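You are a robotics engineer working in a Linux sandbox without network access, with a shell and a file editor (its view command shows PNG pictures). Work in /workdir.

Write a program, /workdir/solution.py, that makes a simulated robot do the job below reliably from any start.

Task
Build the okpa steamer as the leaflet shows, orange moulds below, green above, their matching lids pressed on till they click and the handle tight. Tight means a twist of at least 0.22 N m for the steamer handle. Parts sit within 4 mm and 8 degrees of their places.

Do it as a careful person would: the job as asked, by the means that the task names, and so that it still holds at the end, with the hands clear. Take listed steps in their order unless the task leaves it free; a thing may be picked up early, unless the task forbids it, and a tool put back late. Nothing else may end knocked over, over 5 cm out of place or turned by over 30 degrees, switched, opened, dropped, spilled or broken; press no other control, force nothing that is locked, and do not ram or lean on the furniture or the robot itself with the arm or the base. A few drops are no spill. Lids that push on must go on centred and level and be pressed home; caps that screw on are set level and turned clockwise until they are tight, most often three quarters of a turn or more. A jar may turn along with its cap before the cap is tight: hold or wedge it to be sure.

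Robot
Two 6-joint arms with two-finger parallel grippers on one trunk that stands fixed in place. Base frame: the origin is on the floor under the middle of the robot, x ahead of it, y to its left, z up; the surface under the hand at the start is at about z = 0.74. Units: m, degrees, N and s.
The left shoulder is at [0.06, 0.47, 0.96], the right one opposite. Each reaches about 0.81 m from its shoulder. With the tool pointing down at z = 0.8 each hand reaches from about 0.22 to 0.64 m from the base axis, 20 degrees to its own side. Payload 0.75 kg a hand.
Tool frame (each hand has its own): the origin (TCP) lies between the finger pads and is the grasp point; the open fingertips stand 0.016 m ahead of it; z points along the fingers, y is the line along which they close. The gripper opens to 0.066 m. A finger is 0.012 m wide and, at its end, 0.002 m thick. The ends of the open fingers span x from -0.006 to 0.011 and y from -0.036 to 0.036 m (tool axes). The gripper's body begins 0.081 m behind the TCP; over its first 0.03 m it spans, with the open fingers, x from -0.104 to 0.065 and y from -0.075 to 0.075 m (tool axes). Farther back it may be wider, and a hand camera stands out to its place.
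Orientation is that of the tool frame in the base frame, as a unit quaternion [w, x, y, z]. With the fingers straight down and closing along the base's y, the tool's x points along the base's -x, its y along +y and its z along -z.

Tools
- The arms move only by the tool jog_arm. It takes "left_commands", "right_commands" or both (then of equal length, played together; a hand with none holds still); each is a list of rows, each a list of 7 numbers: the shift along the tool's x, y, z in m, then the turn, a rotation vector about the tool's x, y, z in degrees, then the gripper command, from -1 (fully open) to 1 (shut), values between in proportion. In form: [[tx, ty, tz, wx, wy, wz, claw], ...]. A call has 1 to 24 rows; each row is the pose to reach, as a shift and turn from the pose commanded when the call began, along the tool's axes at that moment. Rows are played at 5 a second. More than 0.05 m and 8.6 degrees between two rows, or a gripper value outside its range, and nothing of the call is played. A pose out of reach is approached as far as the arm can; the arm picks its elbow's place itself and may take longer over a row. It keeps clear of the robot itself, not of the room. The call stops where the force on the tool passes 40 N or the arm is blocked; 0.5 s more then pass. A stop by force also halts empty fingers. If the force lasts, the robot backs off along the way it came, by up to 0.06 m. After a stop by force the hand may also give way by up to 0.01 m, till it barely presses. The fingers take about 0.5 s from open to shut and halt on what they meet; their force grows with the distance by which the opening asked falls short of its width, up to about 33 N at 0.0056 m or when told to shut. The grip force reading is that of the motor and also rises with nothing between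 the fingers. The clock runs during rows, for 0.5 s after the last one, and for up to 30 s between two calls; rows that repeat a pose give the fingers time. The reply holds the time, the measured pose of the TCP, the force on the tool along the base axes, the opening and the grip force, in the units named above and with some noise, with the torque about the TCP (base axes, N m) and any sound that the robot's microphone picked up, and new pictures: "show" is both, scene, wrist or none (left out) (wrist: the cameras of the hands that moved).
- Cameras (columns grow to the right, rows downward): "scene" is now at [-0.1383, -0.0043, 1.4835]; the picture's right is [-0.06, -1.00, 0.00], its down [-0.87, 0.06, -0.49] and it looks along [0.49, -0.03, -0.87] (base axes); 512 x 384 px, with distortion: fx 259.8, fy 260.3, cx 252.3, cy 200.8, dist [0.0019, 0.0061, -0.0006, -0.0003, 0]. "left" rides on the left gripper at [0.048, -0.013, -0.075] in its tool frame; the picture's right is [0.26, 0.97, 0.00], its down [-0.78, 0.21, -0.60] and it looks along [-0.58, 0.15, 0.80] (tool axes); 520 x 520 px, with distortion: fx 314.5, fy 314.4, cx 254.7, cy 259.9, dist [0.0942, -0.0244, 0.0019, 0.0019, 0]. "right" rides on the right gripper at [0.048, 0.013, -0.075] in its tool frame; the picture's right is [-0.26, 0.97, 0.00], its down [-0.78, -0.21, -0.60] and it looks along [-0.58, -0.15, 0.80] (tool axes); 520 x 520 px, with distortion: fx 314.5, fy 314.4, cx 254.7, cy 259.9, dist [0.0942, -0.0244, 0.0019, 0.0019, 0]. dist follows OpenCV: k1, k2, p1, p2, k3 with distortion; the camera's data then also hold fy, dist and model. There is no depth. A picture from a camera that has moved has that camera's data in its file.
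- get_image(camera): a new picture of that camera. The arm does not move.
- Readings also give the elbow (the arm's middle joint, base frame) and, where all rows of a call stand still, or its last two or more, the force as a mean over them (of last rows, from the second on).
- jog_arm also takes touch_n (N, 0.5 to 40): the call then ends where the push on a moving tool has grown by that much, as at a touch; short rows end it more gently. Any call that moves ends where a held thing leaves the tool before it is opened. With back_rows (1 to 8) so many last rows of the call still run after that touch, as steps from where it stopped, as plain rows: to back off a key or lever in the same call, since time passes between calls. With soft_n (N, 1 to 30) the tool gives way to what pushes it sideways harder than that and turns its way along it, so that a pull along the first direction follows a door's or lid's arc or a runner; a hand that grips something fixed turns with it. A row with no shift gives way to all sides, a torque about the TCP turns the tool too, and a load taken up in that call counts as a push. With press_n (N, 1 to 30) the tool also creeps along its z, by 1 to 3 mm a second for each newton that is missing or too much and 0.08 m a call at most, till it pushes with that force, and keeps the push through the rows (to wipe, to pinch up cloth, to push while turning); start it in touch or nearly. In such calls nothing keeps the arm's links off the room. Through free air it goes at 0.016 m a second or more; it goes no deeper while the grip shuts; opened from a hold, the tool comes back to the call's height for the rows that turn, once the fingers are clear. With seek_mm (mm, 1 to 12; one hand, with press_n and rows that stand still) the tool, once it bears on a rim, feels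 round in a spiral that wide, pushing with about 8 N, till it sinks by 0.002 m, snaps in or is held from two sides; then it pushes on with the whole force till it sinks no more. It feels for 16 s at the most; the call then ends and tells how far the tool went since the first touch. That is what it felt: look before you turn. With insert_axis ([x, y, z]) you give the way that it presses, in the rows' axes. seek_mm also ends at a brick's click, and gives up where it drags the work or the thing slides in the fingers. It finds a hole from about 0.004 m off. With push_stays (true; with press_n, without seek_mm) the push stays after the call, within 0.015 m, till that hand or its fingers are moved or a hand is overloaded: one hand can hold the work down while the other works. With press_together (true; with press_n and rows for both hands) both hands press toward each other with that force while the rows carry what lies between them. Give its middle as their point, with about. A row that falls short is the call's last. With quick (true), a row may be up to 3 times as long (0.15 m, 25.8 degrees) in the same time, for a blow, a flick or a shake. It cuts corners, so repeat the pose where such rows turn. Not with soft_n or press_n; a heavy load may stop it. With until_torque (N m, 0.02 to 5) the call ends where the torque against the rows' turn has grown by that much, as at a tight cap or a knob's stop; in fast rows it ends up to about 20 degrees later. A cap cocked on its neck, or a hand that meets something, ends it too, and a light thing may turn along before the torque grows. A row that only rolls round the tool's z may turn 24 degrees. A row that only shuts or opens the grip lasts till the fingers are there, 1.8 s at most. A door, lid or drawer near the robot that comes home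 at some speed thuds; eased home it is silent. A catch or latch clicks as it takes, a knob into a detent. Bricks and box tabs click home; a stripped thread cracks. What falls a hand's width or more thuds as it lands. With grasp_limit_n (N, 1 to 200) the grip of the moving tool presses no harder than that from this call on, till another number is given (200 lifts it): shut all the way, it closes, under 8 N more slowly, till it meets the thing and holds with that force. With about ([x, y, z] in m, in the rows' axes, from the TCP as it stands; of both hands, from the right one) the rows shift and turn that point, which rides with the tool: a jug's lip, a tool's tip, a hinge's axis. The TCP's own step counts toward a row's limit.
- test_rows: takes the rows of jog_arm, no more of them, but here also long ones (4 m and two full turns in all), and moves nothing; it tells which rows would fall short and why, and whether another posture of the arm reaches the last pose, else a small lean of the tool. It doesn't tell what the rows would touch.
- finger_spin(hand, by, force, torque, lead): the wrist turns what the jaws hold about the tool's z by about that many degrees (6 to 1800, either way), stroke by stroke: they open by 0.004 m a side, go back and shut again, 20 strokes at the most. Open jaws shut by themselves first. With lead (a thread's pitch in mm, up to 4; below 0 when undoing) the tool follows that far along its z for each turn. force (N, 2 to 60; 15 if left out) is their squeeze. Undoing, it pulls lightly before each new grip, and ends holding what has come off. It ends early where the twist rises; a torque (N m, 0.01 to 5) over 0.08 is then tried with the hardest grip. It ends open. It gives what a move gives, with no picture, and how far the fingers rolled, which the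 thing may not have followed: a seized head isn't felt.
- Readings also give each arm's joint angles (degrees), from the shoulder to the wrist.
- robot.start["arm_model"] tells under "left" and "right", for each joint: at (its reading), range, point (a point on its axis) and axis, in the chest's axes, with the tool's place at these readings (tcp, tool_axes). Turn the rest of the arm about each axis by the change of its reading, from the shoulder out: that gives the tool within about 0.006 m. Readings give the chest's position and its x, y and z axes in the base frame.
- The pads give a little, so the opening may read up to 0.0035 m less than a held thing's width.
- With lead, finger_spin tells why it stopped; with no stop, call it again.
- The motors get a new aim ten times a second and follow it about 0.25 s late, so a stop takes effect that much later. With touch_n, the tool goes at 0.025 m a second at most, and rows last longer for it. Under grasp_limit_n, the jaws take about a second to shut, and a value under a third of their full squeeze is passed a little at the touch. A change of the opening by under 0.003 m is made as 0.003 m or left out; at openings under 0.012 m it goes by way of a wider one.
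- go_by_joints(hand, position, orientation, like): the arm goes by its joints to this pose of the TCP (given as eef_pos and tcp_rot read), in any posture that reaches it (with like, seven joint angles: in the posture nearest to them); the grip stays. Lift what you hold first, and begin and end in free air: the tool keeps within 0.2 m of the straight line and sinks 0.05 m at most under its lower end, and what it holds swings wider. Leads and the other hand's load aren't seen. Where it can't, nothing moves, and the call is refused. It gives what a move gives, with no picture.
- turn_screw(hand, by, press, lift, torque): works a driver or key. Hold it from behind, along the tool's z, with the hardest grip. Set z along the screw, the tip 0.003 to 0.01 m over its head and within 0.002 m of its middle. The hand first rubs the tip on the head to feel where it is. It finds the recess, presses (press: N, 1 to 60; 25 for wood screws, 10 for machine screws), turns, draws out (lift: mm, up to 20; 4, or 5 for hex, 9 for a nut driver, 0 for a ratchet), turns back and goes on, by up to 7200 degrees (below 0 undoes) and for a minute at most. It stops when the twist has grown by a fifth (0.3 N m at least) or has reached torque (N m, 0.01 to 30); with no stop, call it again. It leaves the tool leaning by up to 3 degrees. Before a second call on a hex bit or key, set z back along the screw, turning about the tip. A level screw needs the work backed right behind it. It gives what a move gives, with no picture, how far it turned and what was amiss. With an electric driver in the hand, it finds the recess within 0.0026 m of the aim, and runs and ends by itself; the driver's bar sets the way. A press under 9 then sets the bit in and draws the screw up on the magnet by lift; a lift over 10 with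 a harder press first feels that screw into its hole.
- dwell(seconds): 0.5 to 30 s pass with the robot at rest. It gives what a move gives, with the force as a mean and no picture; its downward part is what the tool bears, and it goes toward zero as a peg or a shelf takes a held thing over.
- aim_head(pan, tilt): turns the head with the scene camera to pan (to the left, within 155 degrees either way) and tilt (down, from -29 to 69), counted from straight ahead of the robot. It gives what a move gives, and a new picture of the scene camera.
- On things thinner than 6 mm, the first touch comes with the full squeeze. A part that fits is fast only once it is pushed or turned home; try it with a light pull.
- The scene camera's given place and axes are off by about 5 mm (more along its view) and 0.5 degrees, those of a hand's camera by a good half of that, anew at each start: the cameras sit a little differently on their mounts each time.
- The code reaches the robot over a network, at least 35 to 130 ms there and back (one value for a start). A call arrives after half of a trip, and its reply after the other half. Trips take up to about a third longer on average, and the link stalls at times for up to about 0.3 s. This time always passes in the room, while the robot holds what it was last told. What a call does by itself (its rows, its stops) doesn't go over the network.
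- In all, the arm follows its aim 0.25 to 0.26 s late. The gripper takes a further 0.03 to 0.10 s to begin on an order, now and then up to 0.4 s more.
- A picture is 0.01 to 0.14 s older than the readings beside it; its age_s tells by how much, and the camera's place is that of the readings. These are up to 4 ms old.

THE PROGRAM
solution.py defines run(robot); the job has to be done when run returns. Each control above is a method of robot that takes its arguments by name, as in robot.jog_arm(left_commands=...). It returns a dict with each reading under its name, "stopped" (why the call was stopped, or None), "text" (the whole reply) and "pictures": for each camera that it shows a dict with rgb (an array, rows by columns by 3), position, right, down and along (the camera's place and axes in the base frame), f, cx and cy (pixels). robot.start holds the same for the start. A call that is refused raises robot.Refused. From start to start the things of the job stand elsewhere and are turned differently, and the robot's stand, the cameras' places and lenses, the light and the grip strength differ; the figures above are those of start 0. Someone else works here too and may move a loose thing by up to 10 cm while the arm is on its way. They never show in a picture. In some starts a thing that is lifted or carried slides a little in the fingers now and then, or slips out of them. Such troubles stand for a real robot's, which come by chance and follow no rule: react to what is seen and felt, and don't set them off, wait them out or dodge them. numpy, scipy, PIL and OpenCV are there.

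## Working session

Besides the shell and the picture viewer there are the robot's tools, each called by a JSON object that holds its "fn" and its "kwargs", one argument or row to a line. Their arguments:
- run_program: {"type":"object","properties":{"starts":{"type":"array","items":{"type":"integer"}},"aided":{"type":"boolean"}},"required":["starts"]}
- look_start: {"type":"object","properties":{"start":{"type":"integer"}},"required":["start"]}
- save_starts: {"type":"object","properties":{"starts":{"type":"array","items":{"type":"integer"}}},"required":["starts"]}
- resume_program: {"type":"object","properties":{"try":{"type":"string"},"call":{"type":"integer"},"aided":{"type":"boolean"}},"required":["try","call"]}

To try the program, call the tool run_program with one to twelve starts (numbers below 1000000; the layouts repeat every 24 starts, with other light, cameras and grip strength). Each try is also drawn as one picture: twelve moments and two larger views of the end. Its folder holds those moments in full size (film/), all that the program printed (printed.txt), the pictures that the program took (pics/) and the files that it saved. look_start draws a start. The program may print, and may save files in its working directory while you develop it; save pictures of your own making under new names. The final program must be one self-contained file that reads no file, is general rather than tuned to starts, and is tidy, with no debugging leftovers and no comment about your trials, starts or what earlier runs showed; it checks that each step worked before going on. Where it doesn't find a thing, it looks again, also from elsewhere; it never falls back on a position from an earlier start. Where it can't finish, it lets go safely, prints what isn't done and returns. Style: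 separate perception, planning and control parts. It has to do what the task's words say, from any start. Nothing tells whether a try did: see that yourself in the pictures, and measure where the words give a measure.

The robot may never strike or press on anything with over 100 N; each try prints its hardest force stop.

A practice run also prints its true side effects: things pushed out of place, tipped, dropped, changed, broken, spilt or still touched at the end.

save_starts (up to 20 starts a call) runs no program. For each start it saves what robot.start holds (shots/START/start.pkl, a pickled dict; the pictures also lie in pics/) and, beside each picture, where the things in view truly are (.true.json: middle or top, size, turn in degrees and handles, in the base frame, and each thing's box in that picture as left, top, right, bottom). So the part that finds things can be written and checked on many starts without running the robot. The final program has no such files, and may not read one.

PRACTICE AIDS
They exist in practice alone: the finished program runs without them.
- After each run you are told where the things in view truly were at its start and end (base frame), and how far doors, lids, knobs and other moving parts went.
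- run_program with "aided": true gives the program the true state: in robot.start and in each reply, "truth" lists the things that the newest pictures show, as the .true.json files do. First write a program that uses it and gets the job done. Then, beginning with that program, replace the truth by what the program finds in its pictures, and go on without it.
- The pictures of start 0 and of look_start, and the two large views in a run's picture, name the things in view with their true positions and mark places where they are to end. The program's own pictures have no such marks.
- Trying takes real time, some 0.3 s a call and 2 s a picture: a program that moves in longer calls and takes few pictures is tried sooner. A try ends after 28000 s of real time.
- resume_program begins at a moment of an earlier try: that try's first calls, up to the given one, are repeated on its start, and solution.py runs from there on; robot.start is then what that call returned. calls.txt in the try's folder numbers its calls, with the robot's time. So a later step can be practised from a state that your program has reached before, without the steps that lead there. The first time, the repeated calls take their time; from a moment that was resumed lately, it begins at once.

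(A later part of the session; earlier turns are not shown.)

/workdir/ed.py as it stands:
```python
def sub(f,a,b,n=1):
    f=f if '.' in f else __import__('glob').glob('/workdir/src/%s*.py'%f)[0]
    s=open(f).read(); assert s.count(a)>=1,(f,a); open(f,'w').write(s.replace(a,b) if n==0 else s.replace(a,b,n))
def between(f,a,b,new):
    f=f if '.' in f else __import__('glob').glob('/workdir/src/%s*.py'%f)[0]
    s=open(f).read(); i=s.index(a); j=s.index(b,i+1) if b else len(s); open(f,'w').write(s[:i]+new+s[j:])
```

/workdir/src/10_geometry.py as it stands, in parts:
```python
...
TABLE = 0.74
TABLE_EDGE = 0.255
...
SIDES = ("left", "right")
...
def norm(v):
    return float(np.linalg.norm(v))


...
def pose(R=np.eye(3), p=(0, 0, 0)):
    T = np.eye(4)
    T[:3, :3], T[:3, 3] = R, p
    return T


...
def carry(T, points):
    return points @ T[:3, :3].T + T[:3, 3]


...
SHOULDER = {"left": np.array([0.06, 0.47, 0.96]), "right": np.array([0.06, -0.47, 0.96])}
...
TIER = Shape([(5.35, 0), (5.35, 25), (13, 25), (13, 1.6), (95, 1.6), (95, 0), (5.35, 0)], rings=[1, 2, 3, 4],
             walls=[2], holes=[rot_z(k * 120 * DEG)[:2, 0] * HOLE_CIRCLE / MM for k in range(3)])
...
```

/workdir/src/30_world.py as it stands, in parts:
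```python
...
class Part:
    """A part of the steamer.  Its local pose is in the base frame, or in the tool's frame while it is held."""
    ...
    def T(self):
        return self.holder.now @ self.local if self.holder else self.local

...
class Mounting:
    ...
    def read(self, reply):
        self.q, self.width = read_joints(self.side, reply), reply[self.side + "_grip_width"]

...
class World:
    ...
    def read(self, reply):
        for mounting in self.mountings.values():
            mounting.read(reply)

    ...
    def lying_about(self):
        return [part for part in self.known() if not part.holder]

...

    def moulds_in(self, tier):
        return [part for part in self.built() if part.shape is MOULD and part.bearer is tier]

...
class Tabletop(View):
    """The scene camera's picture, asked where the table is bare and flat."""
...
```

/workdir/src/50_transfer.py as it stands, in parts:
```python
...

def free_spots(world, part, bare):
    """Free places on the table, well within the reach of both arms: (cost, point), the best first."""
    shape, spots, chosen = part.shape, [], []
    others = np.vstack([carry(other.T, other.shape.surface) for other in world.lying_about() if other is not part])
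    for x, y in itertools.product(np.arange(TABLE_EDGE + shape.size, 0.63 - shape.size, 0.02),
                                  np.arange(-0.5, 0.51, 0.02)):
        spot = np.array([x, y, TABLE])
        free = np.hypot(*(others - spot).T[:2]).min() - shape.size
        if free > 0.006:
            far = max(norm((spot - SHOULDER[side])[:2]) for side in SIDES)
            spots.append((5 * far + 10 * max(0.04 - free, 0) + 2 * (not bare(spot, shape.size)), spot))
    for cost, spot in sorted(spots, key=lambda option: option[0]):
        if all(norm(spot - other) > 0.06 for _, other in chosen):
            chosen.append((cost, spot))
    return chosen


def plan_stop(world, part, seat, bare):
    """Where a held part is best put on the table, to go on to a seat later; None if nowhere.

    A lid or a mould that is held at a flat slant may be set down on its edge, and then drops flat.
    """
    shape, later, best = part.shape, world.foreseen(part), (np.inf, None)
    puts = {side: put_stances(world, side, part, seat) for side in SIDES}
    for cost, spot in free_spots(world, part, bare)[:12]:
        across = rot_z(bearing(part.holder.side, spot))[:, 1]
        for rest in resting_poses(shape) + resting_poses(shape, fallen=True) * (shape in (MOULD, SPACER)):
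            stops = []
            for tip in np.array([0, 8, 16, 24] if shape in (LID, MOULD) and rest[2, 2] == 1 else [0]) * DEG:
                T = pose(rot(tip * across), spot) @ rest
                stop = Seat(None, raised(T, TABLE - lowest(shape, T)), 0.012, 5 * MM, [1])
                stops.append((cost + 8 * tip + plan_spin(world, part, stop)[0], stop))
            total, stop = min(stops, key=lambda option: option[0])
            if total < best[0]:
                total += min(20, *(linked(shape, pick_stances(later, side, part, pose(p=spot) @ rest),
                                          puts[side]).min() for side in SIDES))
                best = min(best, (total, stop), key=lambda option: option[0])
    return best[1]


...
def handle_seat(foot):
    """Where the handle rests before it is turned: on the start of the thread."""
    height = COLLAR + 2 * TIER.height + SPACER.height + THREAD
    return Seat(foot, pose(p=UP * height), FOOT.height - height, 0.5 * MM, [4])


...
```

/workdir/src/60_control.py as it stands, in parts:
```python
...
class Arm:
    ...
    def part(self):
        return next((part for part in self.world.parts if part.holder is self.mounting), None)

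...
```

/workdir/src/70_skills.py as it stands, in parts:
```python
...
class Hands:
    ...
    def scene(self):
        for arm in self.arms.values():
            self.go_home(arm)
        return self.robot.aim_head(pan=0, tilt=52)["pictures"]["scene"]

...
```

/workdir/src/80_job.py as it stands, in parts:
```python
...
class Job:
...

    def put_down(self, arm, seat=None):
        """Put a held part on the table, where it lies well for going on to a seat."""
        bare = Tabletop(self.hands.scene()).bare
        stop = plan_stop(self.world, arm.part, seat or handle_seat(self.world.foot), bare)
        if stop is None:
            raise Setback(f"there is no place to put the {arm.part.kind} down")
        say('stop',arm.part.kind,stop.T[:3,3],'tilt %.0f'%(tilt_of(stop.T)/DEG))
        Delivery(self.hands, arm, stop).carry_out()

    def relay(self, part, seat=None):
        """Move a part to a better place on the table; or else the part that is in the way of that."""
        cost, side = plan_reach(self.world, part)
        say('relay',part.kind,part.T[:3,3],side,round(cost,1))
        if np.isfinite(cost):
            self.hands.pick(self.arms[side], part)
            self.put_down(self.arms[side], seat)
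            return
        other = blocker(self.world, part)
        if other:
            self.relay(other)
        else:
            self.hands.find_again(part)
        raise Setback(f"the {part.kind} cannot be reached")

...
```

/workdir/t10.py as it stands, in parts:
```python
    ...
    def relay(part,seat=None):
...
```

```bash
cd /workdir; head -c 29000 src/70_skills.py
```

```text
# ---- Looking and fetching ----------------------------------------------------------------------------

# Poses of the left tool (x, y, z, yaw and lean in degrees); the right one's are their mirror images.
HOME = (0.30, 0.46, 1.02, -10, 10)
SURVEY = [(0.40, 0.55, 1.00, -15, -30), (0.55, 0.45, 1.00, -90, -30), (0.45, 0.35, 1.00, -60, -30),
          (0.45, 0.40, 1.00, 15, -30), (0.40, 0.15, 0.97, -15, -20), (0.40, 0.15, 0.97, -45, -20),
          (0.30, 0.15, 1.00, -90, -30)]
SURVEY_SHIFTS = [(0, 0, 0, 0, 0), (-0.03, 0.06, 0, 15, 0), (0.03, 0.02, 0.02, -15, 10)]


def posture(side, x, y, z, yaw, lean):
    sign = 1 if side == "left" else -1
    return backward(side, pose(leaning(sign * yaw * DEG, lean * DEG), (x, sign * y, z)))


class Hands:
    """What the two arms do together: keep out of each other's way, look about and pick parts up."""

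    def __init__(self, robot):
        self.robot, self.world = robot, World()
        self.world.read(robot.start)
        self.arms = {side: Arm(robot, self.world, side) for side in SIDES}
        self.shifts = itertools.cycle(SURVEY_SHIFTS)
        for side, mounting in self.world.mountings.items():
            mounting.camera, _ = measure_mount(side, robot.start)

    def partner(self, arm):
        return self.arms[arm.other.side]

    def nearest(self, point):
        return self.arms[min(SIDES, key=lambda side: norm(point - SHOULDER[side]))]

    def go_home(self, arm):
        home = posture(arm.side, *HOME)
        if np.abs(home - arm.q).max() > 3 * DEG:
            arm.travel(home)

    def move(self, arm, q, further=()):
        """Take an arm to a posture, once the other is out of the way of that and of further tool poses."""
        apart = Room(self.world, arm.side, FULL_OPENING, self.world.parts, floor=0, other_hand=[arm.other.now])
        ways = [arm.mounting.tool(step) for leg in arm.route(q)[1] for step in leg[::2]]
        if min(apart.clearance(T) for T in [*ways, arm.mounting.tool(q), *further]) < 0.012:
            self.go_home(self.partner(arm))
        arm.travel(q)

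    def shots(self, arms):
        rows = {arm.side + "_commands": [[0, 0, 0, 0, 0, 0, arm.claw]] for arm in arms}
        reply = self.robot.jog_arm(**rows, show="wrist")
        self.world.read(reply)
        pictures = dict(reply["pictures"])
        for arm in arms:
            if arm.side not in pictures:
                pictures.update(self.robot.get_image(camera=arm.side)["pictures"])
        return [Shot(self.world, arm.side, pictures[arm.side]) for arm in arms]

    def look(self, arms, parts):
        """Take new pictures.  Tells of each part that should show whether any of them shows it."""
        shown = {}
        for shot in self.shots(arms):
            for part, seen in self.world.observe(shot, list(dict.fromkeys(parts))).items():
                shown[part] = max(seen, shown.get(part, 0))
        say('  look',[a.side[0] for a in arms],[(p.kind,int(b)) for p,b in shown.items() if not b],len(shown))
        note('look',{p.index[0]:(p.kind,p.T) for p in self.world.known()},{s:(m.offsets,m.base,m.camera,m.frame) for s,m in self.world.mountings.items()},[p.index[0] for p in parts])
        note('state',dump_state(self))
        return shown

    def scene(self):
        for arm in self.arms.values():
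            self.go_home(arm)
        return self.robot.aim_head(pan=0, tilt=52)["pictures"]["scene"]

    def views(self, arm, point, distance, turns, lean=15 * DEG):
        """Pictures of a point from several sides."""
        shots = []
        for turn in np.array(turns) * DEG * (1 if arm.side == "left" else -1):
            q = viewpoint(arm.mounting, arm.room(), point, distance, bearing(arm.side, point) + turn, lean)
            shots += self.view_from(arm, q) if q is not None else []
        return shots

    def view_from(self, arm, q):
        self.move(arm, q)
        shot, = self.shots([arm])
        shot.shown = self.world.observe(shot, self.world.lying_about())
        return [shot]

    def watch(self, arm, working):
        """Post a hand where it sees the steamer, clear of these poses of the working hand."""
        point = self.world.foot.T[:3, 3] + 0.09 * UP
        q = viewpoint(arm.mounting, arm.room(working), point, 0.35, bearing(arm.side, point), 42 * DEG)
        if q is None:
            self.go_home(arm)
        elif np.abs(q - arm.q).max() > 4 * DEG:
            arm.travel(q)

    def survey(self):
        """Pictures of the whole table from both hands, each time from somewhat different places."""
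        self.world.spot(self.scene(), ("foot", "tier", "handle"))
        shots, shift = [], next(self.shifts)
        for arm in self.arms.values():
            for view in SURVEY:
                shots += self.view_from(arm, posture(arm.side, *np.add(view, shift)))
            if self.world.foot.known:
                shots += self.views(arm, self.world.foot.T[:3, 3] + 0.04 * UP, 0.32, (-30, 30))
            self.go_home(arm)
        return shots

    def find(self, enough):
        """Search the table for the missing parts till enough of them are known.  Tells whether they are."""
        for _ in SURVEY_SHIFTS:
            if not enough():
                say('survey for',[p.kind for p in self.world.parts if not p.known])
                for kind, point in self.world.search(self.survey(), KINDS)[:5]:
                    if self.world.missing(kind):
                        self.world.search(self.close_views(point), [kind])
                        say('lead',kind,point,len(self.world.missing(kind)))
        return enough()

    def close_views(self, point):
        return self.views(self.nearest(point), point, 0.28, (-35, 0, 35))

    def find_again(self, part):
        """Look from other sides at the place where a part was last, and search round it."""
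        T, shots = part.T, self.close_views(np.minimum(part.middle, [1, 1, TABLE + 0.07]))
        self.world.forget(part)
        self.world.try_out(part, T, shots)
        if not part.known and part.shape in (TIER, HANDLE):
            self.world.spot(self.scene(), [part.kind])
        self.world.search(shots, [part.kind])
        say('find_again',part.kind,part.T[:3,3] if part.known else None,'was',T[:3,3])

    def view_steamer(self):
        point = self.world.foot.T[:3, 3] + 0.08 * UP
        return [shot for arm in self.arms.values() for shot in self.views(arm, point, 0.3, (25, -20), 35 * DEG)]

    def inspect(self, tier):
        """Look at the steamer from four sides.  Tells whether this tier's moulds are still in their holes."""
        shots, moulds = self.view_steamer(), self.world.moulds_in(tier)
        note('look',{p.index[0]:(p.kind,p.T) for p in self.world.known()},{s:(m.offsets,m.base,m.camera,m.frame) for s,m in self.world.mountings.items()},[p.index[0] for p in self.world.built()])
        note('state',dump_state(self))
        votes = {mould: [shot.shown[part] for shot in shots for part in (mould, mould.lid) if part in shot.shown]
                 for mould in moulds}
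        say('inspect',[np.round(v,2).tolist() for v in votes.values()])
        lost = [mould for mould in moulds if sum(votes[mould]) <= 0.3 * len(votes[mould])]
        if lost and lost == moulds:
            raise SteamerMoved
        for mould in lost:
            if mould.lid:
                self.world.forget(mould.lid)
            self.find_again(mould)
        return not lost

    def find_steamer(self):
        """Search for the steamer, which is not where it was."""
        point = self.world.foot.T[:3, 3] + 0.04 * UP
        for arm in sorted(self.arms.values(), key=lambda arm: arm.part is not None):
            if self.world.follow_steamer(self.views(arm, point, 0.38, (-25, 25))):
                return
        raise Setback("the steamer cannot be found")

    def approach(self, arm, part, seat):
        """Bring the open hand close to a part and look at it.  Gives the tool's pose for the grip."""
        arm.opening, vouched = HOLDS[part.shape].opening, False
        for _ in range(4):
            grip, before = plan_grip(self.world, arm.side, part, seat), part.T
            if grip is None:
                raise Setback(f"the {part.kind} cannot be gripped")
            target = part.T @ grip
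            self.move(arm, arm.mounting.joints(backed(target, 0.06)), [target, raised(target, 0.05)])
            near = [other for other in self.world.lying_about() if norm(other.middle - part.middle) < 0.15]
            self.world.loosen([part], spread(np.array([2, 2, 1]) * MM, 2 * DEG))
            if not (self.look([arm], near).get(part) or vouched or part.built):
                self.find_again(part)
                if not part.known or gap(part.shape, part.T, part.shape, before) > 0.02:
                    raise Setback(f"the {part.kind} is not where it was")
                vouched = True
                continue
            change = difference(spun_like(part.shape, part.T, before), before)
            say('approach',part.kind,arm.side,'lean %.0f roll %.0f'%(np.arccos(np.clip(-grip[2,2],-1,1))/DEG,grip[2,1]/DEG),'moved',mm(change))
            if norm(change[:3]) < 0.008 and norm(change[3:]) < 8 * DEG:
                if arm.mounting.joints(nudge(before, change[:3], change[3:]) @ grip) is not None:
                    return nudge(before, change[:3], change[3:]) @ grip
        raise Setback(f"the {part.kind} does not keep still")

    def grasp(self, arm, part, seat=None):
        target = self.approach(arm, part, seat)
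        arm.line(backed(target, 0.012), rest=1)
        arm.line(target, 0.004, rest=1)
        arm.settle(target, 1.5 * MM, tries=2)
        say('pick err',mm(difference(arm.tool,target)))
        arm.set_opening(0)
        say('width',arm.mounting.width)
        if not HOLDS[part.shape].fits(arm.mounting.width):
            raise Setback(f"the {part.kind} is not in the grip")

    def pick(self, arm, part, seat=None):
        self.grasp(arm, part, seat)
        self.world.take(part, arm.mounting, HOLDS[part.shape].height)
        g0=part.local  # dev
        arm.leave(raised(arm.tool, way_up(self.world, part)))
        shown = self.look([arm], [part])
        say('grip change',mm(difference(part.local,g0)),shown.get(part))

    def back_off(self, arm):
        """After a setback: take stock of what the hand holds, and get it into free air."""
        part = arm.part
        if part and not HOLDS[part.shape].fits(arm.mounting.width):
            self.world.let_go(part)
        if arm.part:
            arm.leave(raised(arm.tool, way_up(self.world, part)))
        elif arm.opening < FULL_OPENING or not arm.aim_known:
            arm.set_opening(max(arm.mounting.width + 0.014, 0.03))
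            arm.withdraw()
        if part and not part.holder:
            self.find_again(part)


# ---- Putting in place --------------------------------------------------------------------------------

class Delivery:
    """A held part on its way into a seat.  The other hand's camera watches."""

    DIPS = 10

    def __init__(self, hands, arm, seat):
        self.hands, self.world, self.arm, self.seat = hands, hands.world, arm, seat
        self.part, self.hold = arm.part, HOLDS[arm.part.shape]
        self.watcher = hands.partner(arm) if seat.bearer else None
        self.narrow = seat.bearer and self.part.shape is not LID
        self.spin, arm.clicked = 0, False

    def tool_at(self, height, aside=(0, 0)):
        return nudge(self.seat.T, np.r_[aside, height]) @ pose(rot_z(self.spin)) @ inverse(self.part.local)

    def miss(self):
        return difference(spun_like(self.part.shape, self.part.T, self.seat.T), self.seat.T)

    def look(self):
        """Tells whether the part shows."""
        steamer = self.world.built()
        shown = self.hands.look([arm for arm in (self.watcher, self.arm) if arm], steamer + [self.part])
        if self.watcher and not any(shown.get(part) for part in steamer):
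            raise SteamerMoved
        return shown.get(self.part, False)

    def approach(self):
        """Come over the seat, higher than the post till the steamer has been seen."""
        cost, self.spin = plan_spin(self.world, self.part, self.seat)
        if np.isinf(cost):
            raise BadGrip(f"the {self.part.kind} cannot be brought to its seat")
        joints, low = self.arm.mounting.joints, self.seat.entry + 0.015
        if self.watcher:
            high = max(low, TABLE + FOOT.height + 0.015 - self.seat.T[2, 3])
            self.hands.move(self.arm, next((q for q in (joints(self.tool_at(h)) for h in (high, low))
                                            if q is not None), None))
            self.hands.watch(self.watcher, [self.tool_at(height) for height in (0, 0.06, 0.12, 0.18)]
                             + [backed(self.tool_at(0), 0.07)])
            self.look()
            say('hover',mm(self.miss()))
        if norm(self.miss()[:3] - UP * low) > 0.01:
            self.hands.move(self.arm, joints(self.tool_at(low)))

    def line_up(self):
        """Bring the part just over its entry, till the pictures agree that it is there."""
        for _ in range(4):
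            self.arm.settle(self.tool_at(self.seat.entry + 0.004), self.seat.play, 2 * MM, self.part.local[:3, 3])
            a=mm(self.miss())  # dev
            self.look()
            say('entry',a,mm(self.miss()))
            if norm(self.miss()[:2]) < 1.2 * self.seat.play:
                return

    def dip(self, aside):
        """Go a little way past the entry.  Tells whether the part went in."""
        self.arm.line(self.tool_at(self.seat.entry - 0.002, aside), 0.002)
        a=mm(self.miss())  # dev
        self.arm.push(3)
        say('dip',np.round(np.array(aside)/MM,1),a[:3],mm(self.miss())[:3])
        return self.miss()[2] < self.seat.entry - 0.0035

    def feel_in(self):
        """Try the spots round the expected one, always the likeliest, till the part goes in."""
        spots = np.array(list(itertools.product(np.arange(-12, 13) * 0.8 * self.seat.play, repeat=2)))

        def near(spot):
            return np.exp(-(np.linalg.norm(spots - spot, axis=-1) / (2.2 * self.seat.play)) ** 2)

        chance, aside = np.exp(-0.5 * (spots ** 2).sum(axis=1) / (3 * self.seat.play) ** 2), np.zeros(2)
        for _ in range(self.DIPS):
            if self.dip(aside):
                return True
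            chance *= 1 - 0.7 * near(self.miss()[:2])
            aside = spots[(near(spots[:, None]) @ chance).argmax()]
            self.arm.line(self.tool_at(self.seat.entry + 0.006, aside), 0.004)
            self.arm.settle(self.tool_at(self.seat.entry + 0.003, aside), 2 * self.seat.play, 2 * MM,
                            self.part.local[:3, 3], tries=2)
        return False

    def enter(self):
        self.approach()
        for _ in range(3):
            self.line_up()
            if not self.narrow or self.feel_in():
                return
        raise BadGrip(f"the {self.part.kind} does not go into its seat")

    def lower(self):
        self.arm.line(self.tool_at(0), 0.005 if self.seat.entry > 0.025 else 0.002, rest=1)
        say('down',mm(self.miss()))

    def press(self):
        """Push the part home; a lid till it clicks."""
        for force in self.seat.pushes:
            if not self.arm.clicked:
                self.arm.push(force)
                say('pushed',force,mm(self.miss()),self.arm.reply[self.arm.side+'_ft_force'],self.arm.mounting.width,extra(self.arm.reply))
        clicks = self.part.shape is LID and self.seat.bearer
        if clicks and self.miss()[2] < 0:
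            self.rock()
        self.arm.relax()
        if clicks and not self.arm.clicked:
            raise NoClick(f"the {self.part.kind} does not click")

    def rock(self):
        """A tier tips outward under the push.  Tip the lid the same way, and round, till it clicks."""
        start, middle = self.arm.tool, pose(p=self.part.middle)
        outward = unit((self.part.middle - self.world.foot.middle) * [1, 1, 0])
        for force, side in itertools.product((21, 27), (0, 1, -1)):
            if not self.arm.clicked:
                tip = pose(rot(2.5 * DEG * (np.cross(UP, outward) + side * outward)))
                self.arm.line(middle @ tip @ inverse(middle) @ start, 0.003, rest=1, press=force)
                say('rocked',force,side,mm(self.miss()),self.arm.reply[self.arm.side+'_ft_force'],extra(self.arm.reply))

    def release(self):
        self.arm.set_opening(self.hold.release)
        self.world.let_go(self.part)
        self.world.loosen([self.part], spread(1.5 * MM, 2 * DEG))
        if self.seat.bearer:
            self.world.unsettle()
        else:
            self.part.local = dropped(self.part.shape, self.part.T)
            self.world.loosen([self.part], spread(3 * MM, 4 * DEG))
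        self.arm.withdraw()

    def seated(self):
        miss = self.miss()
        return norm(miss[:2]) < 4 * MM and abs(miss[2]) < 3.5 * MM and norm(miss[3:5]) < 6 * DEG

    def carry_out(self):
        self.enter()
        self.lower()
        self.press()
        self.release()
        shown = self.look()
        say('released',mm(self.miss()),shown)
        if self.seat.bearer:
            if not (self.arm.clicked or self.seated()):
                raise Setback(f"the {self.part.kind} does not sit right")
            self.world.build_in(self.part, self.seat.bearer, self.seat.T, 0.6 * self.seat.play)


# ---- Bringing the tiers into line --------------------------------------------------------------------

class Alignment:
    """Pressing the lids on turns the upper tier a little.  A hand turns it back by the knob of a lid."""

    CLOSE_ENOUGH = 1.3 * DEG
    PLAY = 1.9 * DEG  # how far a mould slides in its hole before the tier follows

    def __init__(self, hands, tier):
        self.hands, self.world, self.tier = hands, hands.world, tier

    def turn(self):
        lids = [mould.lid for mould in self.world.moulds_in(self.tier)]
        (_, side), lid = min(((plan_reach(self.world, lid), lid) for lid in lids), key=lambda option: option[0])
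        arm, post = self.hands.arms[side], self.world.foot.middle
        self.hands.grasp(arm, lid)
        twist, start, radius = self.world.twist(lids), arm.tool, (lid.middle - post) * [1, 1, 0]
        back = np.clip(self.world.twist([lid]), -15 * DEG, 15 * DEG)
        for angle in (back + np.sign(twist) * self.PLAY, back):
            arm.settle(nudge(start, rot_z(-angle) @ unit(radius) * HOLE_CIRCLE - radius), 0.6 * MM)
            say('turned',twist/DEG,back/DEG,angle/DEG,mm(difference(arm.tool,nudge(start, rot_z(-angle) @ unit(radius) * HOLE_CIRCLE - radius))))
        arm.set_opening(HOLDS[LID].release)
        arm.withdraw()
        about = pose(p=post)
        for part in self.world.with_load(self.tier):
            part.local = about @ pose(rot_z(-np.clip(twist, -15 * DEG, 15 * DEG))) @ inverse(about) @ part.local
        self.world.loosen(self.world.with_load(self.tier), spread(0, UP * 1.5 * DEG))
        self.world.loosen([lid.bearer, lid], spread(MM, 0))
        self.world.unsettle()

    def twist(self):
        return abs(self.world.twist(self.world.with_load(self.tier)[1:]))

    def carry_out(self):
        say('twist',self.twist()/DEG)
        for _ in range(3):
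            if self.twist() > self.CLOSE_ENOUGH:
                self.turn()
                self.hands.view_steamer()
                say('twist',self.twist()/DEG)
        if self.twist() > 2.5 * self.CLOSE_ENOUGH:
            raise Setback("the upper tier does not come into line with the lower")


# ---- Screwing the handle down ------------------------------------------------------------------------

class Tightening:
    """A hand turns the handle clockwise, stroke by stroke, till it feels it tight."""

    TIGHT = 0.31  # N m: what the task asks for, and a margin for the error of the reading
    MOST_TURNS = 10

    def __init__(self, hands, handle):
        self.hands, self.world, self.handle, self.hold = hands, hands.world, handle, HOLDS[HANDLE]
        cost, self.lean, first, last, side = min((*plan_stroke(self.world, side, handle), side) for side in SIDES)
        say('stroke',side,self.lean/DEG,(first-last)/DEG)
        if np.isinf(cost):
            raise Setback("the handle cannot be reached")
        self.arm, self.watcher = hands.arms[side], hands.arms[opposite(side)]
        self.spins = np.linspace(first, last, int((first - last) / (13 * DEG)) + 2)

    def tool_at(self, spin):
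        return pose(p=self.handle.T[:3, 3]) @ self.hold.tool(spin, self.lean)

    def turn(self, start, end, press=0):
        spins = np.linspace(start, end, int(abs(end - start) / (4 * DEG)) + 2)[1:]
        path = [self.arm.mounting.joints(self.tool_at(spin)) for spin in spins]
        if any(q is None for q in path):
            raise Setback("the hand cannot turn round the handle")
        self.arm.follow([path], press=press)

    def stroke(self, press):
        """Turn in steps, and give after each the torque that is read against the turn."""
        for start, end in zip(self.spins, self.spins[1:]):
            self.turn(start, end, press)
            yield self.arm.reply[self.arm.side + "_ft_torque"][2]

    def look(self):
        self.world.loosen(self.world.with_load(self.world.foot), spread(np.array([2, 2, 0]) * MM, UP * DEG))
        self.world.loosen([self.handle], spread(np.array([0.3, 0.3, 0.5]) * MM, 0.5 * DEG))
        if not self.hands.look([self.watcher, self.arm], self.world.built()).get(self.handle):
            raise SteamerMoved

    def reach(self):
        """Put the open jaws round the knob."""
        tools = [self.tool_at(spin) for spin in self.spins[::2]]
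        self.arm.opening = self.hold.opening
        self.hands.move(self.arm, self.arm.mounting.joints(backed(tools[0], 0.06)), tools)
        self.hands.watch(self.watcher, tools)
        self.look()
        self.arm.line(self.tool_at(self.spins[0]), 0.004, rest=1)

    def work(self, friction, press):
        """One stroke with the knob in the grip.  Gives the twists that it met, each a mean of two readings."""
        self.arm.settle(self.tool_at(self.spins[0]), 1.2 * MM, tries=2)
        self.arm.set_opening(0)
        if not self.hold.fits(self.arm.mounting.width):
            raise Setback("the handle is not in the grip")
        twists, before = [], 0
        for spin, reading, idle in zip(self.spins[1:], self.stroke(press), friction):
            twists.append((before + reading - idle) / 2)
            before = reading - idle
            if twists[-1] > self.TIGHT:
                break
        self.arm.relax()
        self.arm.set_opening(self.hold.opening)
        self.look()
        self.turn(spin, self.spins[0])
        return twists

    def gap(self):
        return self.handle.T[2, 3] - max(part.T[2, 3] for part in self.world.built() if part.shape is TIER) \
            - TIER.height

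    def carry_out(self):
        """An empty stroke shows the arm's own friction.  A steamer that turns along is pressed down harder."""
        self.reach()
        friction, press = list(self.stroke(0)), 3
        say('friction',friction)
        self.turn(self.spins[-1], self.spins[0])
        for _ in range(int(self.MOST_TURNS * 2 * np.pi / (self.spins[0] - self.spins[-1]))):
            twists = self.work(friction, press)
            say('twists',np.round(np.array(twists)*100).astype(int),'gap %.1f'%(self.gap()/MM),press)
            if twists[-1] > self.TIGHT:
                self.arm.withdraw()
                if self.gap() > 0.003:
                    raise Setback("the handle is stuck above the tier")
                return
            if np.median(twists) > 0.12:
                press = min(press + 5, 18)
        raise Unfinished("the handle does not get tight")
```

```bash
cd /workdir; tail -c +29001 src/70_skills.py; cat devwrap.py build.py t10.py t11.py
```

```text
# ---- development only: log every call ----
import pickle as _pk, time as _tm, traceback as _tb
class _Log:
    def __init__(s, robot):
        s._r=robot; s.Refused=robot.Refused; s.start=robot.start; s.log=[('start',{},s._slim(robot.start))]; s.notes=[]
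    def _slim(s,r):
        if not isinstance(r,dict): return r
        r=dict(r)
        if r.get('pictures'): r['pictures']={k:{a:b for a,b in p.items() if a!='rgb'} for k,p in r['pictures'].items()}
        return r
    def __getattr__(s,name):
        f=getattr(s._r,name)
        def call(**kw):
            try: r=f(**kw)
            except s.Refused as e:
                s.log.append((name,kw,'refused: '+str(e))); raise
            s.log.append((name,kw,s._slim(r))); return r
        return call
_L=None
def note(*a):
    if a[0]!='cand': _L.notes.append((len(_L.log)-1,)+a)
def say(*a):
    with open('say.txt','a') as f: print('#%d'%(len(_L.log)-1),*a,file=f)
_main=globals().get('experiment') or run
def run(robot):
    global _L
    np.set_printoptions(precision=2,suppress=True,linewidth=200)
    _L=_Log(robot);t=_tm.time();c=_tm.process_time()
    try: _main(_L)
    except Exception as e: say(_tb.format_exc()[-1500:]);print('EXC',repr(e))
    finally:
        _pk.dump((_L.log,_L.notes),open('log.pkl','wb'));print('calls',len(_L.log),'real %.0f cpu %.0f'%(_tm.time()-t,_tm.process_time()-c),'MB',__import__('resource').getrusage(0).ru_maxrss//1024)
def mm(d): return np.round(np.r_[d[:3]/MM,d[3:]/DEG],1)
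def extra(r):
    keys=('time_s','left','right','chest','head')
    return [l for l in r['text'].split('\n') if l and not l.startswith(keys)]+([r['stopped']] if r['stopped'] else [])
def dump_state(h):
    w=h.world
    return dict(P=w.P.astype(np.float32),parts=[(p.local,p.holder and p.holder.side,p.confirmed,p.built) for p in w.parts],bearers=[p.bearer and w.parts.index(p.bearer) for p in w.parts],
        mounts={s:(m.offsets,m.base,m.camera,m.frame) for s,m in w.mountings.items()},
        arms={s:(a.heading.copy(),a.trim.copy(),a.opening,a.aimed.copy(),a.aim_known) for s,a in h.arms.items()})
def load_state(h,st):
    w=h.world;P=st['P'].astype(float);w.P=(P+P.T)/2+np.eye(len(P))*1e-11
    for p,(T,s,c,b) in zip(w.parts,st['parts']): p.local,p.holder,p.confirmed,p.built=T,s and w.mountings[s],c,b
    for p,b in zip(w.parts,st.get('bearers',[])): p.bearer=None if b is None else w.parts[b]
    for p in w.built():
        if p.shape is LID: p.bearer.lid=p
    for s,m in w.mountings.items(): m.offsets,m.base,m.camera,m.frame=st['mounts'][s]
    for s,a in h.arms.items(): a.heading,a.trim,a.opening,a.aimed,a.aim_known=st['arms'][s]
def resumed(robot):
    import base64,zlib
    job=Job(robot);load_state(job.hands,_pk.loads(zlib.decompress(base64.b64decode(STATE))));return job
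"""python build.py final | dev [experiment.py]"""
import sys,glob
s=''.join(open(f).read() for f in sorted(glob.glob('/workdir/src/[0-9]*.py'))).rstrip()+'\n'
if sys.argv[1]=='final': s=''.join(l for l in s.splitlines(True) if not l.rstrip().endswith('# dev') and not l.strip().startswith(('say(','note(')))
if sys.argv[1]=='dev':
    for f in sys.argv[2:]: s+='\n'+open(f).read()
    s+=open('/workdir/devwrap.py').read()
compile(s,'solution.py','exec');open('/workdir/solution.py','w').write(s);print(len(s.splitlines()),'lines')
# plan the whole job on the true layouts (level poses; surveyed poses where a run exists)
from lib import *
from multiprocessing import Pool
def truth_world(st):
    runs=sorted(d for d in glob.glob('runs/0[12][0-9]_start*') if int(d.split('start')[1])%24==st and int(d[5:8])>=19)
    for d in runs[::-1]:
        log,notes=pickle.load(open(d+'/log.pkl','rb'));ns=[n[0] for n in notes if n[1]=='state']
        if ns and log[1][0]=='go_by_joints':
            w=state_at(log,notes,ns[0]);w.foot.built=True;return w
    w=World();d=json.load(open(glob.glob(f'shots/{st}/pics/*scene.true.json')[0]));tr=d if isinstance(d,list) else d.get('things',d)
    for k,T,tilt in truth_parts(tr):
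        p=w.missing(k)[0];w.put(p,T,spread(.001,.01))
    w.foot.built=True
    return w
def job(st):
    w=truth_world(st);t0=time.process_time();o=['%d foot %s'%(st,w.foot.T[:2,3])]
    K=lambda k:[p for p in w.loose() if p.kind==k]
    yaw=plan_tier_yaw(w,K('orange mould')[0])
    def relay(part,seat=None):
        c,side=plan_reach(w,part);o.append('(relay %s %s %s %.1f'%(part.kind,part.T[:2,3],side[0],c))
        if np.isinf(c):
            b=blocker(w,part);o.append('BLOCKED by %s)'%(b and b.kind))
            if b: relay(b);relay(part,seat)
            return
        g=plan_grip(w,side,part,None);part.local,part.holder=inverse(g),w.mountings[side];o.append('lean %.0f roll %.0f'%(np.arccos(np.clip(-g[2,2],-1,1))/DEG,g[2,1]/DEG))
        stop=plan_stop(w,part,seat or handle_seat(w.foot),lambda p,r:True)
        o.append('-> %s tilt %.0f)'%(stop.T[:2,3],tilt_of(stop.T)/DEG) if stop else 'NO STOP)');part.holder=None;part.local=dropped(part.shape,stop.T)
    def room():
        for p in w.loose():
            if p.shape is not TIER and shut_in(w,p): relay(p)
    def do(kind,seats):
        seats=list(seats);done=[];o.append('|'+kind[0]+kind.split()[-1][0])
        while seats and K(kind):
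            part,seat,side,c=plan_next(w,K(kind),seats)
            o.append('%s%.1f'%(side[0],c))
            if c>RELAY_COST:
                relay(part,seat);part,seat,side,c=plan_next(w,[part],seats);o.append('%s%.1f'%(side[0],c))
            part.local=seat.T;part.built=True;part.bearer=seat.bearer;seats.remove(seat);done.append(part)
        return done
    room();t1,=do('tier',[tier_seat(w.foot,yaw)])
    ms=do('orange mould',hole_seats(w,t1));do('orange lid',[lid_seat(m) for m in ms])
    do('spacer',[spacer_seat(w.foot)]);room()
    t2,=do('tier',[tier_seat(w.foot,like=t1)])
    ms=do('green mould',hole_seats(w,t2));ls=do('green lid',[lid_seat(m) for m in ms])
    o.append('align %.1f'%min(plan_reach(w,l)[0] for l in ls))
    do('handle',[handle_seat(w.foot)])
    print(' '.join(o),'t %.0f'%(time.process_time()-t0),flush=True)
if __name__=='__main__':
    Pool(2).map(job,[int(a) for a in sys.argv[1:]],1)
# smoke test with a kinematic fake and blind perception
import sys,os;ST=int(sys.argv[1]);sys.argv=['x']
src=open('solution.py').read();ns={};exec(compile(src,'solution.py','exec'),ns)
import lib,pickle,numpy as np
st=pickle.load(open(f'shots/{ST}/start.pkl','rb'))
import t10
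F=lib.Fake(st,st['pictures']['scene'])
F.width={'left':.066,'right':.066}
tw=t10.truth_world(ST);W=[]
def spot(self,*a):
    W[:]=[self]
    for p,t in zip(self.parts,tw.parts):
        if t.known and not p.known: self.put(p,t.T,ns['spread'](.001,.01));p.confirmed=True
        if p.kind=='handle' and not p.known: self.put(p,ns['pose'](p=(.33,-.25,.749))@ns['resting_poses'](p.shape)[ST%14],ns['spread'](.001,.01));p.confirmed=True
ns['World'].spot=spot;ns['World'].search=lambda *a,**k:None;ns['World'].observe=lambda s,shot,parts:{p:True for p in parts}
rep=F.rep;jog=F.jog_arm
def rep2(*a):
    r=rep(*a)
    for h in F.width: r[h+'_grip_width']=F.width[h]
    r['stopped']=None;r['text']='';r['left_ft_torque']=r['right_ft_torque']=[0,0,.5*(F.width['left']<.04 or F.width['right']<.04)]
    return r
F.rep=rep2
def jog2(**k):
    for h in ('left','right'):
        if h+'_commands' in k:
            o=(1-k[h+'_commands'][-1][6])*.033
            if o>0: F.width[h]=o
            else:
                p=min(W[0].known(),key=lambda p:np.linalg.norm(ns['carry'](p.T,ns['UP']*ns['HOLDS'][p.shape].height)-F.T[h][:3,3]));F.width[h]=ns['HOLDS'][p.shape].width
    return jog(**k)
F.jog_arm=jog2;ns['Arm'].push=lambda s,f,rows=3:(s.send([s.aimed]),setattr(s,'clicked',f==3 and s.part.kind.endswith('lid')))
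ns['Delivery'].dip=lambda s,a:True
os.chdir('tmp')
if os.path.exists('say.txt'): os.remove('say.txt')
ns['run'](F);print('rows',F.n)
```

```bash
cd /workdir; cat ed.py; cat > tmp/p1.py <<'EOF'
import sys;sys.path.insert(0,'/workdir')
from ed import *
between('50','def free_spots(world, part, bare):','def plan_stop(','''def table_spots(shape, parts):
    """Places for a shape on the table: (point, distance from the farther shoulder, gap to each of the parts)."""
    surfaces = [carry(part.T, part.shape.surface) for part in parts]
    for x, y in itertools.product(np.arange(TABLE_EDGE + shape.size, 0.63 - shape.size, 0.02),
                                  np.arange(-0.5, 0.51, 0.02)):
        spot = np.array([x, y, TABLE])
        gaps = np.array([np.hypot(*(points - spot).T[:2]).min() for points in surfaces]) - shape.size
        yield spot, max(norm((spot - SHOULDER[side])[:2]) for side in SIDES), gaps


def free_spots(world, part, bare):
    """Free places on the table, well within the reach of both arms: (cost, point), the best first."""
    others, chosen = [other for other in world.lying_about() if other is not part], []
    spots = [(5 * far + 10 * max(0.04 - gaps.min(), 0) + 2 * (not bare(spot, part.shape.size)), spot)
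             for spot, far, gaps in table_spots(part.shape, others) if gaps.min() > 0.006]
    for cost, spot in sorted(spots, key=lambda option: option[0]):
        if all(norm(spot - other) > 0.06 for _, other in chosen):
            chosen.append((cost, spot))
    return chosen


def plan_clearing(world, tier):
    """The place for a tier between the arms from which the fewest small parts have to go: (point, parts)."""
    others, options = [other for other in world.lying_about() if other is not tier], [(np.inf, None, [])]
    for spot, far, gaps in table_spots(TIER, others):
        parts = list(itertools.compress(others, gaps < 0.008))
        if far < 0.72 and not any(part.built or part.shape is TIER for part in parts):
            options.append((len(parts) + far, spot, parts))
    return min(options, key=lambda option: option[0])[1:]


''')
sub('30','''    def moulds_in(self, tier):''','''    def with_tier_at(self, point):
        """The world with room kept free for a tier."""
        other, tier = copy.copy(self), Part("tier", None)
        other.parts, tier.local = self.parts + [tier], pose(p=point)
        return other

    def moulds_in(self, tier):''')
sub('80','''    def put_down(self, arm, seat=None):
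        """Put a held part on the table, where it lies well for going on to a seat."""
        bare = Tabletop(self.hands.scene()).bare
        stop = plan_stop(self.world, arm.part, seat or handle_seat(self.world.foot), bare)
''','''    def put_down(self, arm, seat=None, kept_free=None):
        """Put a held part on the table, where it lies well for going on to a seat."""
        bare = Tabletop(self.hands.scene()).bare
        world = self.world if kept_free is None else self.world.with_tier_at(kept_free)
        stop = plan_stop(world, arm.part, seat or handle_seat(world.foot), bare)
''')
sub('80','''    def relay(self, part, seat=None):
        """Move a part to a better place on the table; or else the part that is in the way of that."""
''','''    def relay(self, part, seat=None, kept_free=None):
        """Move a part to a better place on the table; or else the part that is in the way of that."""
        if part.shape is TIER:
            spot, others = plan_clearing(self.world, part)
            for other in others:
                self.relay(other, kept_free=spot)
''')
sub('80','self.put_down(self.arms[side], seat)','self.put_down(self.arms[side], seat, kept_free)')
EOF
python tmp/p1.py
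python - <<'EOF'
s=open('/workdir/t10.py').read()
s=s.replace("def relay(part,seat=None):\n","def relay(part,seat=None,kf=None):\n        if part.shape is TIER:\n            spot,others=plan_clearing(w,part);o.append('[clear %s %d]'%(spot,len(others)))\n            for b in others: relay(b,None,spot)\n")
s=s.replace("stop=plan_stop(w,part,","stop=plan_stop(w if kf is None else w.with_tier_at(kf),part,")
open('/workdir/t10.py','w').write(s)
EOF
export OMP_NUM_THREADS=1 OPENBLAS_NUM_THREADS=1; timeout 550 python t10.py 8 11 17 18
```

```text
def sub(f,a,b,n=1):
    f=f if '.' in f else __import__('glob').glob('/workdir/src/%s*.py'%f)[0]
    s=open(f).read(); assert s.count(a)>=1,(f,a); open(f,'w').write(s.replace(a,b) if n==0 else s.replace(a,b,n))
def between(f,a,b,new):
    f=f if '.' in f else __import__('glob').glob('/workdir/src/%s*.py'%f)[0]
    s=open(f).read(); i=s.index(a); j=s.index(b,i+1) if b else len(s); open(f,'w').write(s[:i]+new+s[j:])
11 foot [0.56 0.02] |tt l1.1 |om l0.8 l1.0 linf (relay orange mould [0.31 0.42] l 0.1 lean 25 roll 0 -> [0.29 0.12] tilt 0) r0.5 |ol l0.1 l0.2 r0.8 |ss l0.2 |tt r2.0 |gm r1.2 r1.0 l2.4 |gl l0.2 r1.1 linf (relay green lid [ 0.7  -0.16] r 0.9 lean 62 roll 0 -> [0.35 0.  ] tilt 8) l0.8 align 1.0 |hh r0.8 t 79
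8 foot [0.53 0.14] |tt l0.9 |om l0.0 l0.0 l0.2 |ol l0.0 l0.0 l0.1 |ss l0.0 |tt linf [clear [0.35 0.02 0.74] 1] (relay green lid [ 0.36 -0.03] l 0.0 lean 0 roll -0 -> [0.35 0.18] tilt 0) (relay tier [ 0.59 -0.28] r 0.0 lean 15 roll -0 -> [0.35 0.02] tilt 0) l0.0 |gm l0.7 l0.6 r2.2 |gl l0.0 r2.3 linf (relay green lid [ 0.66 -0.02] r 11.2 lean 66 roll -10 -> [0.35 0.  ] tilt 16) l0.1 align 0.3 |hh r3.3 t 87
17 foot [ 0.53 -0.15] |tt r0.1 |om r0.0 r0.5 l1.5 |ol r0.0 r0.9 r1.4 |ss l12.2 (relay spacer [0.3  0.27] l 0.0 lean 0 roll 0 -> [0.28 0.  ] tilt 0) r0.0 |tt linf [clear [0.35 0.   0.74] 0] (relay tier [0.56 0.2 ] l 0.0 lean 15 roll 0 -> [0.35 0.  ] tilt 0) r0.1 |gm r0.0 r0.0 r0.2 |gl r0.0 r0.3 r0.9 align 0.3 |hh t 75
18 foot [0.56 0.09] |tt l1.0 |om l0.0 l0.4 l0.8 |ol l0.1 l0.2 r0.3 |ss l0.4 |tt r5.4 [clear [0.35 0.04 0.74] 0] (relay tier [ 0.58 -0.32] r 0.0 lean 0 roll 0 -> [0.35 0.04] tilt 0) l0.3 |gm r1.3 l0.8 r2.7 |gl l0.2 r1.0 linf (relay green lid [ 0.53 -0.08] r 0.1 lean 25 roll 0 -> [ 0.41 -0.06] tilt 0) l0.2 align 0.6 |hh t 79
```

```bash
cd /workdir; export OMP_NUM_THREADS=1 OPENBLAS_NUM_THREADS=1; python build.py dev; (timeout 500 python t11.py 8 > tmp/s8.txt 2>&1; tail -5 tmp/s8.txt; grep -n -E "SETBACK|Trace|Error|relay|stop|twist " tmp/say.txt | head -30; tail -20 tmp/say.txt)
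```

```text
2315 lines
EXC TypeError("'NoneType' object is not subscriptable")
calls 47 real 1 cpu 1 MB 119
rows 404
2:#46 Traceback (most recent call last):
20:TypeError: 'NoneType' object is not subscriptable
#46 Traceback (most recent call last):
  File "solution.py", line 2292, in run
    try: _main(_L)
         ~~~~~^^^^
  File "solution.py", line 2254, in run
    job.build()
    ~~~~~~~~~^^
  File "solution.py", line 2234, in build
    lower = self.add_tier(self.persist(self.prepare), "orange")
                          ~~~~~~~~~~~~^^^^^^^^^^^^^^
  File "solution.py", line 2209, in persist
    return step(*arguments)
  File "solution.py", line 2113, in prepare
    self.hands.find(lambda: all(part.known for part in self.world.parts))
    ~~~~~~~~~~~~~~~^^^^^^^^^^^^^^^^^^^^^^^^^^^^^^^^^^^^^^^^^^^^^^^^^^^^^^
  File "solution.py", line 1709, in find
    for kind, point in self.world.search(self.survey(), KINDS)[:5]:
                       ~~~~~~~~~~~~~~~~~~~~~~~~~~~~~~~~~~~~~~~^^^^
TypeError: 'NoneType' object is not subscriptable
```

```bash
cd /workdir; export OMP_NUM_THREADS=1 OPENBLAS_NUM_THREADS=1; sed -i "s/ns\['World'\].search=lambda \*a,\*\*k:None/ns['World'].search=lambda *a,**k:[]/" t11.py; (timeout 560 python t11.py 8 > tmp/s8.txt 2>&1; tail -5 tmp/s8.txt; grep -n -E "SETBACK|Trace|Error|relay|stop|twist " tmp/say.txt | head -30; tail -12 tmp/say.txt)
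```

```text
EXC KeyError(<Shape object at 0x7fc7564c4d70>)
calls 52 real 21 cpu 21 MB 119
rows 448
37:KeyError: <Shape object at 0x7fc7564c4d70>
  File "solution.py", line 1514, in send
    reply = self.robot.jog_arm(**{self.side + "_commands": rows}, **options, show="none")
  File "solution.py", line 2277, in call
    try: r=f(**kw)
           ~^^^^^^
  File "/workdir/t11.py", line 29, in jog2
    p=min(W[0].known(),key=lambda p:np.linalg.norm(ns['carry'](p.T,ns['UP']*ns['HOLDS'][p.shape].height)-F.T[h][:3,3]));F.width[h]=ns['HOLDS'][p.shape].width
  File "/workdir/t11.py", line 29, in <lambda>
    p=min(W[0].known(),key=lambda p:np.linalg.norm(ns['carry'](p.T,ns['UP']*ns['HOLDS'][p.shape].height)-F.T[h][:3,3]));F.width[h]=ns['HOLDS'][p.shape].width
                                                                            ~~~~~~~~~~~^^^^^^^^^
KeyError: <Shape object at 0x7fc7564c4d70>
```

```bash
cd /workdir; export OMP_NUM_THREADS=1 OPENBLAS_NUM_THREADS=1; sed -i "s/p=min(W\[0\].known(),key/p=min(W[0].known()[1:],key/" t11.py; (timeout 570 python t11.py 8 > tmp/s8.txt 2>&1; tail -5 tmp/s8.txt; grep -n -E "SETBACK|Trace|Error|relay|stop|twist " tmp/say.txt | head -30; tail -12 tmp/say.txt)
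```

```text
EXC UFuncTypeError(<ufunc 'multiply'>, 'same_kind', dtype('float64'), dtype('bool'), 2)
calls 210 real 50 cpu 49 MB 118
rows 1479
134:numpy._core._exceptions._UFuncOutputCastingError: Cannot cast ufunc 'multiply' output from dtype('float64') to dtype('bool') with casting rule 'same_kind'
           ~~~~~~~~~~~~~~~~~~^^^^^^
  File "solution.py", line 1739, in inspect
    say('inspect',[np.round(v,2).tolist() for v in votes.values()])
                   ~~~~~~~~^^^^^
    return _wrapfunc(a, 'round', decimals=decimals, out=out)
    return _wrapit(obj, method, *args, **kwds)
    result = getattr(arr, method)(*args, **kwds)
numpy._core._exceptions._UFuncOutputCastingError: Cannot cast ufunc 'multiply' output from dtype('float64') to dtype('bool') with casting rule 'same_kind'
```

```bash
cd /workdir; export OMP_NUM_THREADS=1 OPENBLAS_NUM_THREADS=1; sed -i "s/{p:True for p in parts}/{p:0.9 for p in parts}/" t11.py; (timeout 570 python t11.py 8 > tmp/s8.txt 2>&1; tail -5 tmp/s8.txt; grep -n -E "SETBACK|Trace|Error|relay|stop|twist " tmp/say.txt | head -30; tail -12 tmp/say.txt)
```

```text
Stopped because the handle is stuck above the tier.  Not built in: nothing.  The handle is not tight.
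calls 667 real 124 cpu 123 MB 127
rows 4999
131:#228 relay green lid [ 0.36 -0.03  0.74] left 0.0
138:#241 stop green lid [0.35 0.18 0.74] tilt 0
145:#251 relay tier [ 0.59 -0.28  0.75] right 0.0
152:#264 stop tier [0.35 0.02 0.74] tilt 0
254:#419 relay green lid [ 0.66 -0.02  0.74] right 11.6
261:#432 stop green lid [0.35 0.16 0.75] tilt 16
286:#480 twist 0.0926002070591284
307:#529 SETBACK Setback('the handle is stuck above the tier')
313:#551 SETBACK Setback('the handle is stuck above the tier')
319:#573 SETBACK Setback('the handle is stuck above the tier')
325:#595 SETBACK Setback('the handle is stuck above the tier')
331:#617 SETBACK Setback('the handle is stuck above the tier')
337:#639 SETBACK Setback('the handle is stuck above the tier')
343:#661 SETBACK Setback('the handle is stuck above the tier')
#617 stroke left 14.999999999999998 110.0
#619   look ['r', 'l'] [] 17
#629 friction [0.0, 0.0, 0.0, 0.0, 0.0, 0.0, 0.0, 0.0, 0.0]
#637   look ['r', 'l'] [] 17
#638 twists [25 50] gap 6.4 3
#639 SETBACK Setback('the handle is stuck above the tier')
#639 stroke left 14.999999999999998 110.0
#641   look ['r', 'l'] [] 17
#651 friction [0.0, 0.0, 0.0, 0.0, 0.0, 0.0, 0.0, 0.0, 0.0]
#659   look ['r', 'l'] [] 17
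#660 twists [25 50] gap 6.4 3
#661 SETBACK Setback('the handle is stuck above the tier')
```

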